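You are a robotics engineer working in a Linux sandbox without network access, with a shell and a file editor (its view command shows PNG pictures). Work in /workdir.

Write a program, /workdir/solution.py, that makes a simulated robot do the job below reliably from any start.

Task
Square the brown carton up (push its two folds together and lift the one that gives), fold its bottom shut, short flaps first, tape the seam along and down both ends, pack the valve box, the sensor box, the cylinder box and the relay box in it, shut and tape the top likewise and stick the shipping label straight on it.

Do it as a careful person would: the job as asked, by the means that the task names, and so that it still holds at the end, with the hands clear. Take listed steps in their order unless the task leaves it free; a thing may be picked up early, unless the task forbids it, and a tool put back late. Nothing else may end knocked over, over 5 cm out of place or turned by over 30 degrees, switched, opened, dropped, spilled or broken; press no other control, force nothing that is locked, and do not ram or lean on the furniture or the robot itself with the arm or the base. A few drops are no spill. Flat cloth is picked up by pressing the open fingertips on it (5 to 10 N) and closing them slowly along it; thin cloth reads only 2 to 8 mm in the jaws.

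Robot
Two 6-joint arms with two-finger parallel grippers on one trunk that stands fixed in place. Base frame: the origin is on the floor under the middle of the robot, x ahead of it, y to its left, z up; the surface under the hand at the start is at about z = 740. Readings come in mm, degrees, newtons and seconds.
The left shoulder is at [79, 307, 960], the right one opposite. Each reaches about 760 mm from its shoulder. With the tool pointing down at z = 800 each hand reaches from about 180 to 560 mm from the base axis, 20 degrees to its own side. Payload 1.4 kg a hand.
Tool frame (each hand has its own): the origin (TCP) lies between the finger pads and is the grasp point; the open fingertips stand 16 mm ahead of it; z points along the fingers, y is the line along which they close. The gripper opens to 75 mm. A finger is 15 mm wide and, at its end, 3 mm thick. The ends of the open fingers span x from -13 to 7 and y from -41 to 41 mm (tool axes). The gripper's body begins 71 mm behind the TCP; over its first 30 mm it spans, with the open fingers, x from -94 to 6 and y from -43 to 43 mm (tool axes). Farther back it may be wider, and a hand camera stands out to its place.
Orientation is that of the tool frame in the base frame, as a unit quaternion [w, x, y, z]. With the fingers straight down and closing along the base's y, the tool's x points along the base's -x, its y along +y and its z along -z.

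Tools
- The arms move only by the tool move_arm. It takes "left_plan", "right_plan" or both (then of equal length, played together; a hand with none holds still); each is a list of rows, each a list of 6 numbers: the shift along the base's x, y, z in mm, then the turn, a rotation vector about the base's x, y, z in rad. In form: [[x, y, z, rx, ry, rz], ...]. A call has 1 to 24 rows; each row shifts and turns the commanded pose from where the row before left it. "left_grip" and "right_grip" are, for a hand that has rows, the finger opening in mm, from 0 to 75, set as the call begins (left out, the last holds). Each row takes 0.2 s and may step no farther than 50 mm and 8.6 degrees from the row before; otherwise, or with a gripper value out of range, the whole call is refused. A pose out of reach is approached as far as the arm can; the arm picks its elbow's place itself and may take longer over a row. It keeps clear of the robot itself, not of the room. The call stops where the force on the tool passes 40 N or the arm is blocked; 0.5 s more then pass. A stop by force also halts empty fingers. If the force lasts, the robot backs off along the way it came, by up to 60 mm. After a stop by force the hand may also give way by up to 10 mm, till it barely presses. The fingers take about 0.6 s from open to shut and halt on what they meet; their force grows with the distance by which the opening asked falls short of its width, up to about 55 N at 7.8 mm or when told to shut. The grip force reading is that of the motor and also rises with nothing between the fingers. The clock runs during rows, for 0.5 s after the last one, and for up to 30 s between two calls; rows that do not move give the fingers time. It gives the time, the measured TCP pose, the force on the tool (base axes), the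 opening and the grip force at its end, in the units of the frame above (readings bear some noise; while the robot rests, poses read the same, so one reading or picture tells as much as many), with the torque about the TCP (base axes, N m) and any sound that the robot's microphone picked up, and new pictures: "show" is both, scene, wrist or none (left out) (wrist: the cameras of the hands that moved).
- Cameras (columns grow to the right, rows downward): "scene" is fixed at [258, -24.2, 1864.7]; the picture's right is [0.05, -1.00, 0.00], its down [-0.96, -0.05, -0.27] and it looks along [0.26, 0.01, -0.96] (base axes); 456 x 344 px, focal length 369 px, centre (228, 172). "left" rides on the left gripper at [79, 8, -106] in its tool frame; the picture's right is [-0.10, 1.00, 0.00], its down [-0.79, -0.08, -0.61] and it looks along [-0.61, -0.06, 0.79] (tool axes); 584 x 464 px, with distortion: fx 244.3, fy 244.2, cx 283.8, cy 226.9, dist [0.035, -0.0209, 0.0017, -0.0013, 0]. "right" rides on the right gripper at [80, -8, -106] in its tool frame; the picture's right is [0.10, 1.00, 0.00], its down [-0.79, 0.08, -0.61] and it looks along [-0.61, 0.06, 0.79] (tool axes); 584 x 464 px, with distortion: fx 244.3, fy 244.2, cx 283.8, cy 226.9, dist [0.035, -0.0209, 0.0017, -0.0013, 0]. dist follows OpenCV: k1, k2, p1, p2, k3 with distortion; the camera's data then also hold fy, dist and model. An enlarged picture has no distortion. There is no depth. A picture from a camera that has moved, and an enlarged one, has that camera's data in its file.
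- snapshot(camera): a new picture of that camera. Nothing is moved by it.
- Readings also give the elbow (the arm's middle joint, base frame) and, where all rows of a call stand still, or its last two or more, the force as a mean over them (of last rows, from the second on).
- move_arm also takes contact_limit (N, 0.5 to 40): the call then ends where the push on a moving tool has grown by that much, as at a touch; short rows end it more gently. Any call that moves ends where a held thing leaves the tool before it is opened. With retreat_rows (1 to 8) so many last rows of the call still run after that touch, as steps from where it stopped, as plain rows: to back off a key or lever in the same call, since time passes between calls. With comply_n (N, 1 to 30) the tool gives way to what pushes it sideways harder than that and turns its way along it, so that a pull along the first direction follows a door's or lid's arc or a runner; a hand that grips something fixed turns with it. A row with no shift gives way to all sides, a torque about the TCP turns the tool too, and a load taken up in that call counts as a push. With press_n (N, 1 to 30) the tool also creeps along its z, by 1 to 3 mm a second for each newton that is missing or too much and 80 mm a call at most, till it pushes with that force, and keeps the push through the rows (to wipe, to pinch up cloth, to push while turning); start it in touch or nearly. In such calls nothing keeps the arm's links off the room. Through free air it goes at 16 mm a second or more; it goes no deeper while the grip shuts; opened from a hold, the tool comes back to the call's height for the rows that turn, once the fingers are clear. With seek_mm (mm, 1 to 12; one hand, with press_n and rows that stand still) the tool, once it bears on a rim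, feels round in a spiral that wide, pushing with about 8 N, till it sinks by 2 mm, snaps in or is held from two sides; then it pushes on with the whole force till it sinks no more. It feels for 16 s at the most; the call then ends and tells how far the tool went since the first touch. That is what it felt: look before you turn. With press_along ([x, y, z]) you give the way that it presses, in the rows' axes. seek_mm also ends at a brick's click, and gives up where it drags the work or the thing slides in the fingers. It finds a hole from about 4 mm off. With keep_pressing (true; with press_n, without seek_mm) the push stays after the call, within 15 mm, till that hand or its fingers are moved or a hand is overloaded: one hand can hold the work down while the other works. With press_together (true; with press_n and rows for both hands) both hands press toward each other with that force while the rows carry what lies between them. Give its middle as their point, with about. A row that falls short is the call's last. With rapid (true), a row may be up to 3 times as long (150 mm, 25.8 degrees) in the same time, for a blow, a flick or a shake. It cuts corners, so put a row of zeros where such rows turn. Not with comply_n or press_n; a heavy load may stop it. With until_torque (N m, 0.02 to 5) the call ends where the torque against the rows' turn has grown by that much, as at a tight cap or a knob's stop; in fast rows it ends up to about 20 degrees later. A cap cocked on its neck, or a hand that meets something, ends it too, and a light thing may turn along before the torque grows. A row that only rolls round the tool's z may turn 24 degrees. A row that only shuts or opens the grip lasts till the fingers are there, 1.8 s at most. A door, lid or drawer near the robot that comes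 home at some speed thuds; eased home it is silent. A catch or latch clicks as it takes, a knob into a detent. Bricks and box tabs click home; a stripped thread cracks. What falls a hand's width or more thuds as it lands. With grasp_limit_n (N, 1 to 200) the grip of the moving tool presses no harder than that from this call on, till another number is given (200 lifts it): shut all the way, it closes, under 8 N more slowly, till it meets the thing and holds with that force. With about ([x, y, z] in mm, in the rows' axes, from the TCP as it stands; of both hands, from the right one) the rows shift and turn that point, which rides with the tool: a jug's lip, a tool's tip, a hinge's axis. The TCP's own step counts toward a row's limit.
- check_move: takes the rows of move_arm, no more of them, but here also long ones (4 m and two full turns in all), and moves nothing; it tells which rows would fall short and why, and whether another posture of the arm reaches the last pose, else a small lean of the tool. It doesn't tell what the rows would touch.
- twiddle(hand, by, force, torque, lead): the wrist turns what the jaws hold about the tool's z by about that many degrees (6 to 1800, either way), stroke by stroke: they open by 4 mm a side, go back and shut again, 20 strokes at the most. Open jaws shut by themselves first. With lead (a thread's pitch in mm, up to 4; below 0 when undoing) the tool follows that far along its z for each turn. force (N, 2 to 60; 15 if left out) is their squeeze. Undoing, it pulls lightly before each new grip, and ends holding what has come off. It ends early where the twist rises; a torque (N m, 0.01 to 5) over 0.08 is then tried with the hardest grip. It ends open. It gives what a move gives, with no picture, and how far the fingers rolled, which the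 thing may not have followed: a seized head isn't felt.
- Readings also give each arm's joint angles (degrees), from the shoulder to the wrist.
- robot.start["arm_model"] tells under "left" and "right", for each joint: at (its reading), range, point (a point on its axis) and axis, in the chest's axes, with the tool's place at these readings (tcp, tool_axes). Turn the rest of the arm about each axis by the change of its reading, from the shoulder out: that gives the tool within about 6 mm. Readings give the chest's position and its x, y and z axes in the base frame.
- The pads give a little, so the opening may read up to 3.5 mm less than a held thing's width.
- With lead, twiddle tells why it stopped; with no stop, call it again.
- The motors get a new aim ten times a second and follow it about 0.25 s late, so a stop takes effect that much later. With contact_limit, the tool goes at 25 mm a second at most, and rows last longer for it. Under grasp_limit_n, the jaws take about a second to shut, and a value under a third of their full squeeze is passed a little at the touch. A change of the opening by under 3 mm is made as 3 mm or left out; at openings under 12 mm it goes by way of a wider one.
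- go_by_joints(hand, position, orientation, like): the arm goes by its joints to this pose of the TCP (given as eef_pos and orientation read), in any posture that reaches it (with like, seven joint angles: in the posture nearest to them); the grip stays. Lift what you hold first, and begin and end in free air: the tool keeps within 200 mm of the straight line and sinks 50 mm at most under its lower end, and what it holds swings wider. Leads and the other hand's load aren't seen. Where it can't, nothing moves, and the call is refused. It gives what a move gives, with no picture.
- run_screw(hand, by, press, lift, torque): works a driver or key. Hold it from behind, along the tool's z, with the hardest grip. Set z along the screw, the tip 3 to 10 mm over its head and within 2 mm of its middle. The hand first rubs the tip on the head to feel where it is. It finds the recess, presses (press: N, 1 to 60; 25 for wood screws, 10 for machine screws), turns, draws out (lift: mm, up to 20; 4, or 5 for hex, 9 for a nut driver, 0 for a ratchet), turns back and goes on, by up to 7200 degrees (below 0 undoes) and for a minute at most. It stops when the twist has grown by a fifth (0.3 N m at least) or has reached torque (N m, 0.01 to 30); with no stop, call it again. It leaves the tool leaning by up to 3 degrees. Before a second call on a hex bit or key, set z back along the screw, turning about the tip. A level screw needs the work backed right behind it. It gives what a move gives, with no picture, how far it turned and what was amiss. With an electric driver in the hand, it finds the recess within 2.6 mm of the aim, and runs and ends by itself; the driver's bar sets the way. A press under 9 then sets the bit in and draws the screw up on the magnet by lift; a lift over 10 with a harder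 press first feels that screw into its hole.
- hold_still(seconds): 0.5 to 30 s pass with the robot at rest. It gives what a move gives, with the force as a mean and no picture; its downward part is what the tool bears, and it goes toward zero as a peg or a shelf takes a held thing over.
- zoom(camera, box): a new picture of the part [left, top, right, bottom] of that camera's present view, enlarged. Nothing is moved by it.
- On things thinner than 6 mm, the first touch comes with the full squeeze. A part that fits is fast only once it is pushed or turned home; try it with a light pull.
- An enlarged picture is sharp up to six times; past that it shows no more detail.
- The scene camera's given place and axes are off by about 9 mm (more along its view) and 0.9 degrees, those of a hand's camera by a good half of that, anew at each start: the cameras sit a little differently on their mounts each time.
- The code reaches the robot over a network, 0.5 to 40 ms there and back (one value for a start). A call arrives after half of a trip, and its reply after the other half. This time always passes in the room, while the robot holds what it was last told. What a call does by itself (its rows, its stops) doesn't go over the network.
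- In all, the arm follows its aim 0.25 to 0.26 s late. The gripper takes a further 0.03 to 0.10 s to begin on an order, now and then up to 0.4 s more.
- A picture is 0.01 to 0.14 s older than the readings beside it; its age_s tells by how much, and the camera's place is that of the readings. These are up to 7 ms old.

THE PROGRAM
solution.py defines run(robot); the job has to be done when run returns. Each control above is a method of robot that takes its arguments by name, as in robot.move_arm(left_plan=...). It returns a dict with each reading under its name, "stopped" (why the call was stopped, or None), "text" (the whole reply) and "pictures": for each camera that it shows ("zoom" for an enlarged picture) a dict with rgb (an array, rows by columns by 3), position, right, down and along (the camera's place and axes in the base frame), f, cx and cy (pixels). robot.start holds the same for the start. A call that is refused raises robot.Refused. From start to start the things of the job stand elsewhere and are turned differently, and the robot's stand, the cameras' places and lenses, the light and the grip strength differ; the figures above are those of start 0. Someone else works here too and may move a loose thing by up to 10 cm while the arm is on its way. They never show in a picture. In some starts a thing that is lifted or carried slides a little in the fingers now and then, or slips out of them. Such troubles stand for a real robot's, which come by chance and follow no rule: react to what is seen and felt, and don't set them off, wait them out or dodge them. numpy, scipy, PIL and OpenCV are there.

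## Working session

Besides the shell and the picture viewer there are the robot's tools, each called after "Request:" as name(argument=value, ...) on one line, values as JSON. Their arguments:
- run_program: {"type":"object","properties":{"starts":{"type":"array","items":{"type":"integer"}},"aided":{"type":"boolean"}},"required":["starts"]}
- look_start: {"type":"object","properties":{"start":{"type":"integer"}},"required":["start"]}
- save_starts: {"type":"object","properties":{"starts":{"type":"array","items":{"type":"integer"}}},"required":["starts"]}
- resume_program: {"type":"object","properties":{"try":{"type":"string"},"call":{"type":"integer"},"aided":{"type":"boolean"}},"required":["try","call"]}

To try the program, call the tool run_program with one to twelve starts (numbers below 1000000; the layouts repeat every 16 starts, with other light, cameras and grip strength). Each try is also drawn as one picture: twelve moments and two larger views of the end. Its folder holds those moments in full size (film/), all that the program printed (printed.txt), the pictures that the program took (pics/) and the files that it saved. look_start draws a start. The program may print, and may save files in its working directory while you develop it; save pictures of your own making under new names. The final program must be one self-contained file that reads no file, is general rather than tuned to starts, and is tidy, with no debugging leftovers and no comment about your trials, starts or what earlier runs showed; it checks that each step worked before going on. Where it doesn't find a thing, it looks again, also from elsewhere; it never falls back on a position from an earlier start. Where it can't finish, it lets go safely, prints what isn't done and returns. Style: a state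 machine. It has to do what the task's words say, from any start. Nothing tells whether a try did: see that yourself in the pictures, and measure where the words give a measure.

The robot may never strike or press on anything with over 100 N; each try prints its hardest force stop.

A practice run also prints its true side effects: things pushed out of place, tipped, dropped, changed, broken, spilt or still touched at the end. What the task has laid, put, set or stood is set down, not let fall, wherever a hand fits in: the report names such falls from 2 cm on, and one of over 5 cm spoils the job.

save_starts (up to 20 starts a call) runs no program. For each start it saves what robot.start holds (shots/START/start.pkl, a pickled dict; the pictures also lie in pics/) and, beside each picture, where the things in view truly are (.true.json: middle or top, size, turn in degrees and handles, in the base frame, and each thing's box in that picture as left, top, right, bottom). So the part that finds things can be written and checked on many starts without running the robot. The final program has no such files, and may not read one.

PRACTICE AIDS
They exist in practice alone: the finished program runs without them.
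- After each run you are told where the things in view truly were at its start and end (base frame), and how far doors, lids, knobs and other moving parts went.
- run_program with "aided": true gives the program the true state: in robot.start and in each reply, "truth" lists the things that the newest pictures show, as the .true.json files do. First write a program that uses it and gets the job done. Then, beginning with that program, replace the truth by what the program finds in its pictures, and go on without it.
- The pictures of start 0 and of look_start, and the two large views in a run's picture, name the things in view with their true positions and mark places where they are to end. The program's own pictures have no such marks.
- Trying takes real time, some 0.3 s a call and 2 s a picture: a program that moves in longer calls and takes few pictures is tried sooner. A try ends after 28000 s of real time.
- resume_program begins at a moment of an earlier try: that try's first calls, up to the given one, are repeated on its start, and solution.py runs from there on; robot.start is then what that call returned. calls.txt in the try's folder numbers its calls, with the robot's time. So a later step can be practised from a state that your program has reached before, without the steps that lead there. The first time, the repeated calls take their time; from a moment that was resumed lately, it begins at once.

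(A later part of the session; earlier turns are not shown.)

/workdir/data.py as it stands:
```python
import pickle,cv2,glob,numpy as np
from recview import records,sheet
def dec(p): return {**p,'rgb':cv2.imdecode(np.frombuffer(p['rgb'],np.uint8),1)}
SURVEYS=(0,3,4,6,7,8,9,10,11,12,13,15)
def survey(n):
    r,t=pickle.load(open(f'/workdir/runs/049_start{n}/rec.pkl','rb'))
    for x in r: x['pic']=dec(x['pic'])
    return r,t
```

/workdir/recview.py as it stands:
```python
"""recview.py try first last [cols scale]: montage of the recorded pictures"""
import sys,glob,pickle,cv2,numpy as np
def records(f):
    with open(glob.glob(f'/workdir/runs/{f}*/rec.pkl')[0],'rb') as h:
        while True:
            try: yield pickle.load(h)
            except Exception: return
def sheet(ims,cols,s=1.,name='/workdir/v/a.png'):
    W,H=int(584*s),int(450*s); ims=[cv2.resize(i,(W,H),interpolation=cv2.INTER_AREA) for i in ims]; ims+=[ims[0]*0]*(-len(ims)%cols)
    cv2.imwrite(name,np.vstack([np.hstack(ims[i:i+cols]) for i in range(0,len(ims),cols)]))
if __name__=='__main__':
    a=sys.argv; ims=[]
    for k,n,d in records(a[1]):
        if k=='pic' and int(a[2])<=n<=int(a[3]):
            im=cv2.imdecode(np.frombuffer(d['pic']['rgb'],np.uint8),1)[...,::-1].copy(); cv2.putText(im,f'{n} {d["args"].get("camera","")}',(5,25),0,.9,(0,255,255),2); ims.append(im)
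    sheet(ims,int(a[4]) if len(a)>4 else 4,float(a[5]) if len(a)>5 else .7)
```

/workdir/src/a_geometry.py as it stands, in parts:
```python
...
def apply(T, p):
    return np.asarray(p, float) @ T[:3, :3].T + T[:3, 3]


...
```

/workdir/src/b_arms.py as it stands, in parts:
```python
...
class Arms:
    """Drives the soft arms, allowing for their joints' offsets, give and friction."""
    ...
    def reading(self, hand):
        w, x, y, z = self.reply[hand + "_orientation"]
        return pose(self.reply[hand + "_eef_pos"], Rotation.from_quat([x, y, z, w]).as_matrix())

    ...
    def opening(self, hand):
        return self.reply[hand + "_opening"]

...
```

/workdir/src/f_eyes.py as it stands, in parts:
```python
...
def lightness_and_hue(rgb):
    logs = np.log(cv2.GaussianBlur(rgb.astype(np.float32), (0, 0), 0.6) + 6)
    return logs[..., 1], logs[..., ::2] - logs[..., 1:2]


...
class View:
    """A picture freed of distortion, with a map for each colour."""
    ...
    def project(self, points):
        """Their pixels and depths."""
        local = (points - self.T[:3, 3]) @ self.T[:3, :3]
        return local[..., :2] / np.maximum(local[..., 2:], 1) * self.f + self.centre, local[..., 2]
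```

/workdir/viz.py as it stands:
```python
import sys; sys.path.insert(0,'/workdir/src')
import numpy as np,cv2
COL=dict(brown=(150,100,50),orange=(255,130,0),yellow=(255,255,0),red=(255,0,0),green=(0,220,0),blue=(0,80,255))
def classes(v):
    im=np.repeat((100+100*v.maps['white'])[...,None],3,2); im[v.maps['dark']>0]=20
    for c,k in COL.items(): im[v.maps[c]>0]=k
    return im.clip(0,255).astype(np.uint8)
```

View /workdir/v/a.png

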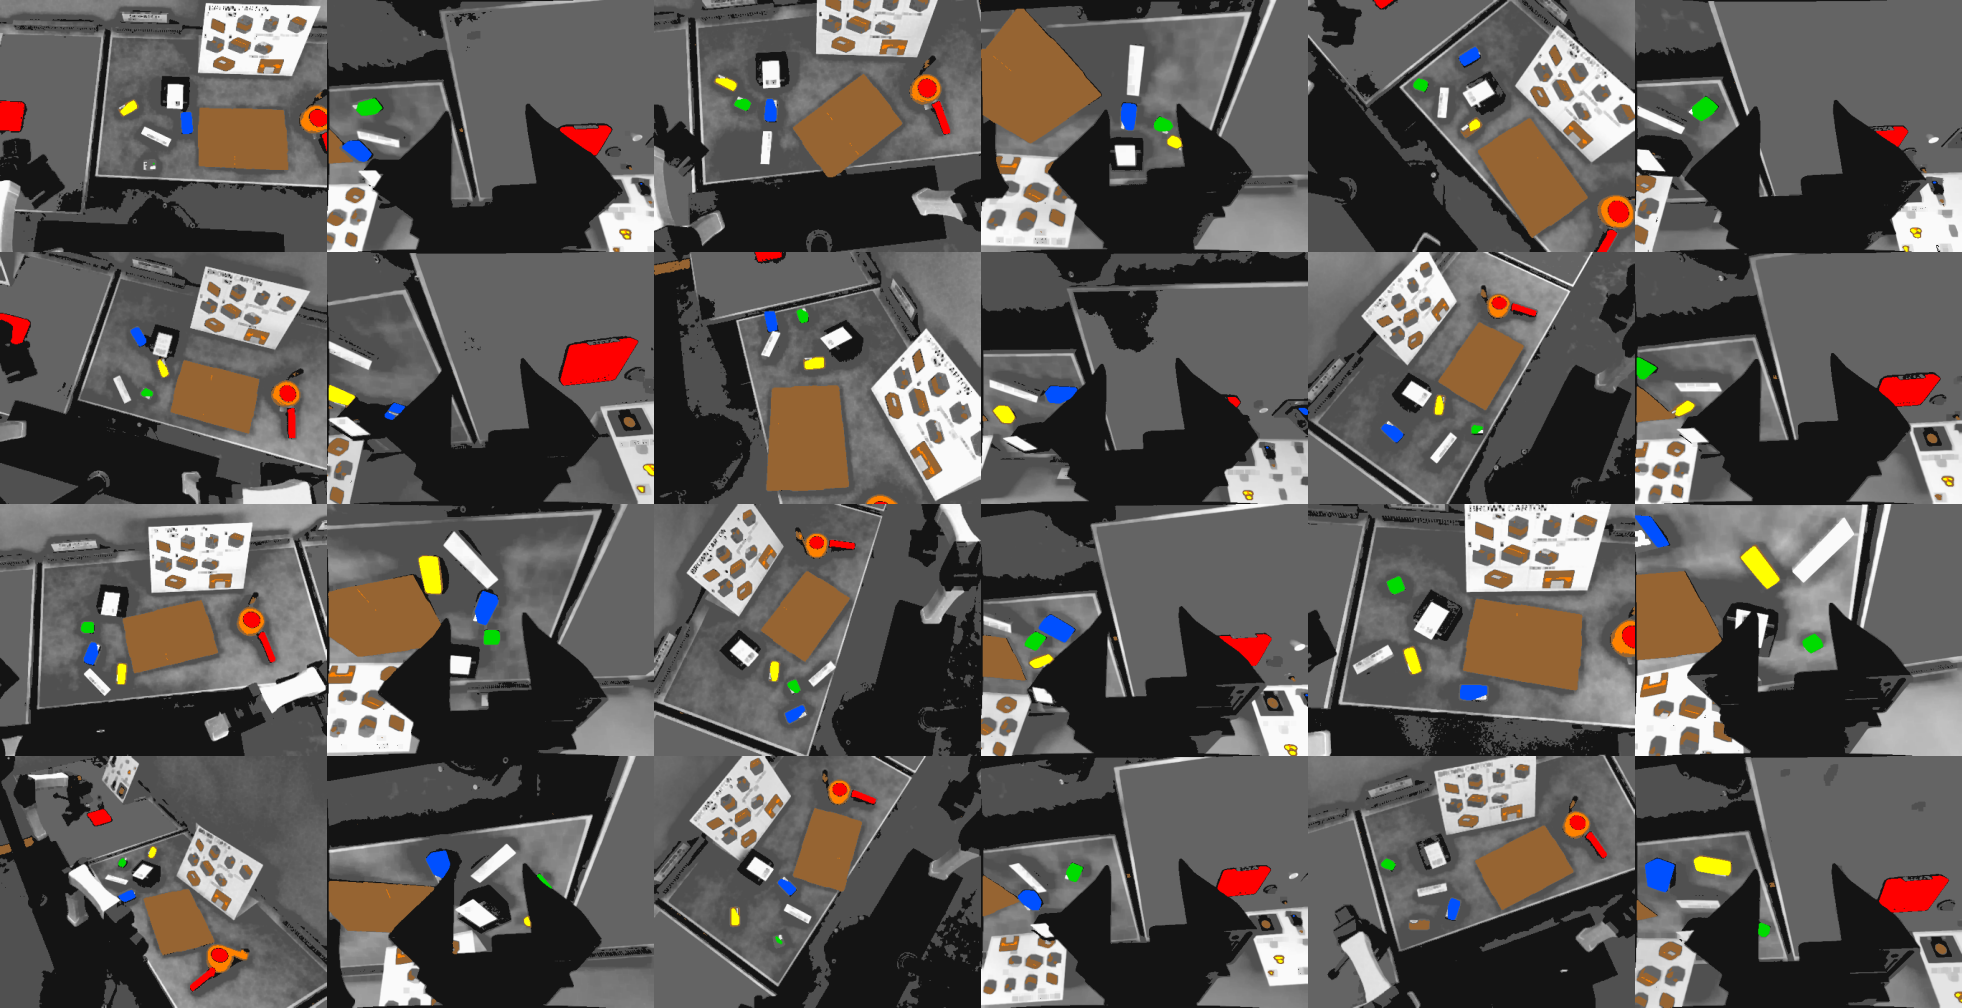

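```bash
cd /workdir && export OMP_NUM_THREADS=1 && cat > t.py <<'EOF'
import sys; sys.path.insert(0,'src')
from f_eyes import *
from data import *
from viz import *
import json,glob
np.set_printoptions(precision=2,suppress=True,linewidth=200)
ims=[]
for n in range(16):
    s=pickle.load(open(f'shots/{n}/start.pkl','rb')); g={}
    if n in SURVEYS: p=survey(n)[0][3]['pic']
    else: p=s['pictures']['scene']
    v=View('scene',p,g); light,hue=lightness_and_hue(v.rgb); hue=hue-g['scene'][1:]
    L=pickle.load(open('layouts.pkl','rb'))[n]; out=[]
    for b,d in (('relay box',(-1,-.6)),('sensor box',(0.1,-1)),('valve box',(-1,1))):
        u,w=v.project(vec(*L[b]['centre'])+15*UP)[0].astype(int); k=18
        win=hue[max(w-k,0):w+k,max(u-k,0):u+k].reshape(-1,2); o=np.argsort(-win@np.array(d))[:120]
        out.append(np.median(win[o],0)); ims.append(cv2.resize(v.rgb[max(w-k,0):w+k,max(u-k,0):u+k,::-1],(144,144),interpolation=cv2.INTER_NEAREST))
    print(n,*out)
cv2.imwrite('v/a.png',np.vstack([np.hstack(ims[i:i+12]) for i in range(0,48,12)]))
EOF
python3 t.py
```

```text
0 [-0.21 -0.15] [ 0.23 -1.07] [-0.57  0.51]
1 [-0.57 -0.41] [ 0.16 -0.34] [-0.2   0.32]
2 [-0.45 -0.32] [ 0.14 -0.37] [-0.47  0.48]
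3 [-0.54 -0.39] [ 0.23 -1.23] [-0.46  0.47]
4 [-0.43 -0.31] [ 0.19 -0.85] [-0.45  0.48]
5 [-0.24 -0.2 ] [ 0.18 -0.58] [-0.    0.04]
6 [-0.36 -0.27] [ 0.19 -1.2 ] [-0.46  0.47]
7 [-0.56 -0.38] [ 0.25 -1.31] [-0.48  0.48]
8 [-0.39 -0.28] [ 0.24 -1.33] [-0.51  0.51]
9 [-0.48 -0.34] [ 0.24 -1.27] [-0.49  0.51]
10 [-0.49 -0.35] [ 0.21 -1.31] [-0.32  0.39]
11 [-0.55 -0.4 ] [ 0.25 -1.29] [-0.41  0.48]
12 [-0.43 -0.33] [ 0.21 -0.85] [-0.36  0.43]
13 [-0.3  -0.22] [ 0.23 -1.2 ] [-0.46  0.47]
14 [-0.48 -0.34] [ 0.21 -0.9 ] [-0.44  0.47]
15 [-0.45 -0.33] [ 0.16 -0.65] [-0.4   0.42]
```

View /workdir/v/a.png

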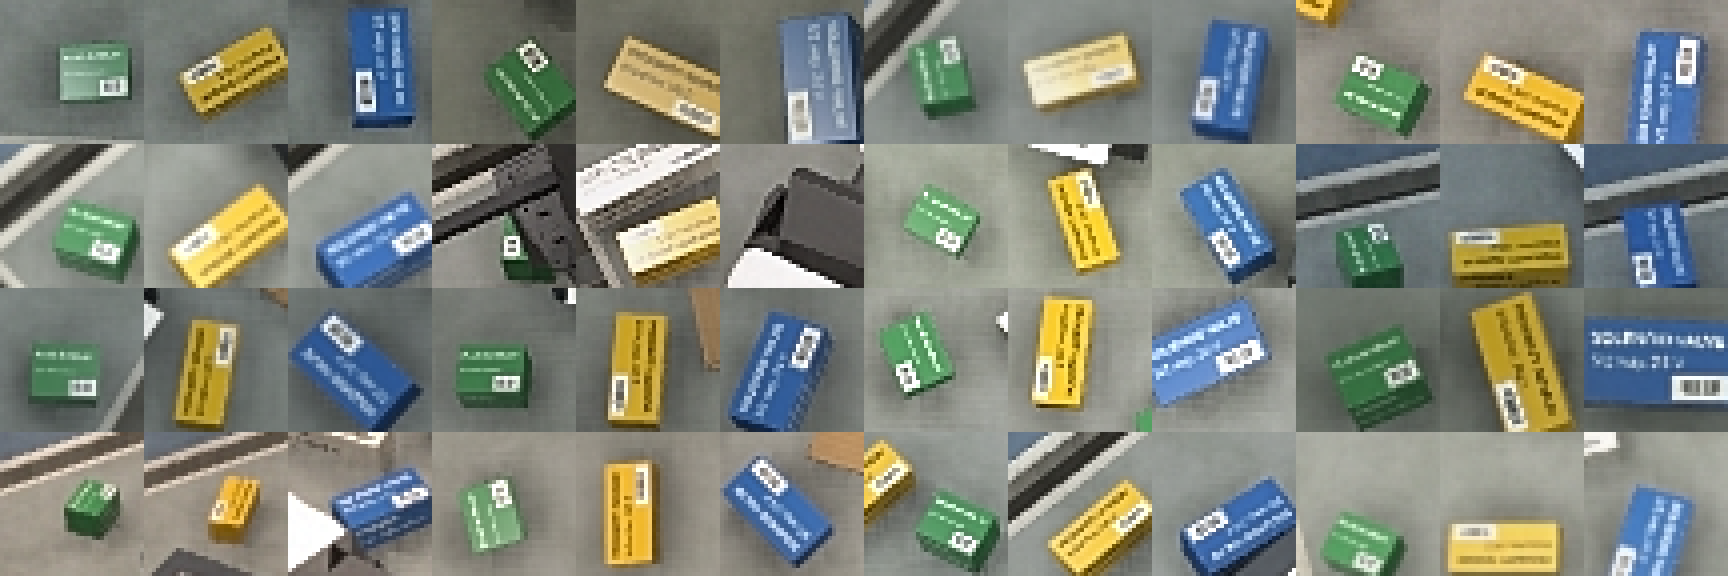

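```bash
cd /workdir && export OMP_NUM_THREADS=1 && cat > t.py <<'EOF'
import sys; sys.path.insert(0,'src')
from f_eyes import *
from data import *
np.set_printoptions(precision=2,suppress=True,linewidth=200)
ims=[]
for n in range(16):
    s=pickle.load(open(f'shots/{n}/start.pkl','rb'))
    class R: start=s
    a=Arms(R); out=[]
    for h in SIDE:
        v=View(h,s['pictures'][h],{})
        for side in (1,-1):
            u,w=v.project(apply(a.reading(h),vec(7,side*(a.opening(h)/2+1.5),16)))[0]; k=16; U,W=int(round(u)),int(round(w))
            ims.append(cv2.resize(v.rgb[W-k:W+k+1,U-k:U+k+1,::-1],(99,99),interpolation=cv2.INTER_NEAREST)); ims[-1][48:51,48:51]=(0,0,255)
            win=v.light[W-k:W+k+1,U-k:U+k+1]; d=win<win[0].min()-0.25; rows=np.flatnonzero(d.any(1))
            out.append(vec(np.flatnonzero(d[rows[0]:rows[0]+3].any(0)).mean()-k+U-u,rows[0]-.5-k+W-w) if len(rows) else vec(np.nan,np.nan))
        if n==0: print((inv(a.reading(h))@v.T), (inv(a.reading(h))@a.now(h))[:3,3])
    print(n,*out)
    ALL=globals().setdefault('AL',[]); ALL.append(out)
print(np.nanmedian(ALL,0))
cv2.imwrite('v/a.png',np.vstack([np.hstack(ims[i:i+16]) for i in range(0,64,16)]))
EOF
python3 t.py
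```

```text
[[  -0.1    -0.79   -0.61   79.36]
 [   0.99   -0.08   -0.06    8.92]
 [   0.     -0.61    0.79 -105.97]
 [   0.      0.      0.      1.  ]] [-0.03 -0.36 -0.04]
[[   0.1    -0.79   -0.61   79.68]
 [   1.      0.08    0.06   -7.78]
 [   0.     -0.61    0.79 -104.52]
 [   0.      0.      0.      1.  ]] [-0.18 -0.27 -0.05]
0 [10.21 -0.43] [-2.62  3.9 ] [2.55 5.55] [1.31 7.91]
1 [0.39 2.05] [-0.16  3.58] [10.58 -2.14] [-0.44 -2.54]
2 [-7.42 -3.28] [-10.85   1.31] [-4.    0.62] [nan nan]
3 [ 3.84 -3.22] [ 7.13 -1.34] [ 0.53 -0.35] [ 3.   -0.05]
4 [  8.01 -10.2 ] [-2.68 -9.15] [-3.1  -5.38] [ 1.55 -5.81]
5 [-4.18  2.4 ] [-12.74   3.29] [-1.98  3.57] [-0.07  4.94]
6 [1.01 3.41] [ 7.49 12.91] [-4.73  5.38] [8.94 8.18]
7 [-0.24  3.58] [-1.64  3.08] [-12.05 -11.43] [7.34 5.89]
8 [ 1.23 -3.57] [-0.94 -3.05] [-0.89  1.92] [9.39 4.23]
9 [3.3  7.53] [-3.29  7.39] [2.27 1.73] [-4.31  0.33]
10 [ 5.24 -3.13] [nan nan] [ 0.48 -0.63] [ 5.78 -0.03]
11 [ -1.38 -10.19] [-10.64 -14.58] [0.2  0.67] [-2.26  0.23]
12 [2.75 6.7 ] [ 1.6  10.03] [-4.2   6.68] [-9.59  6.8 ]
13 [ 8.69 -4.84] [ 9.11 -4.67] [-13.66  -1.65] [-2.81 -2.22]
14 [ 2.01 -6.87] [ 0.81 -2.51] [6.67 5.26] [nan nan]
15 [3.9  6.43] [-3.54  7.86] [  4.43 -10.75] [  1.26 -12.41]
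[[ 2.38 -1.78]
 [-1.64  3.08]
 [-0.34  0.64]
 [ 1.28  0.28]]
```

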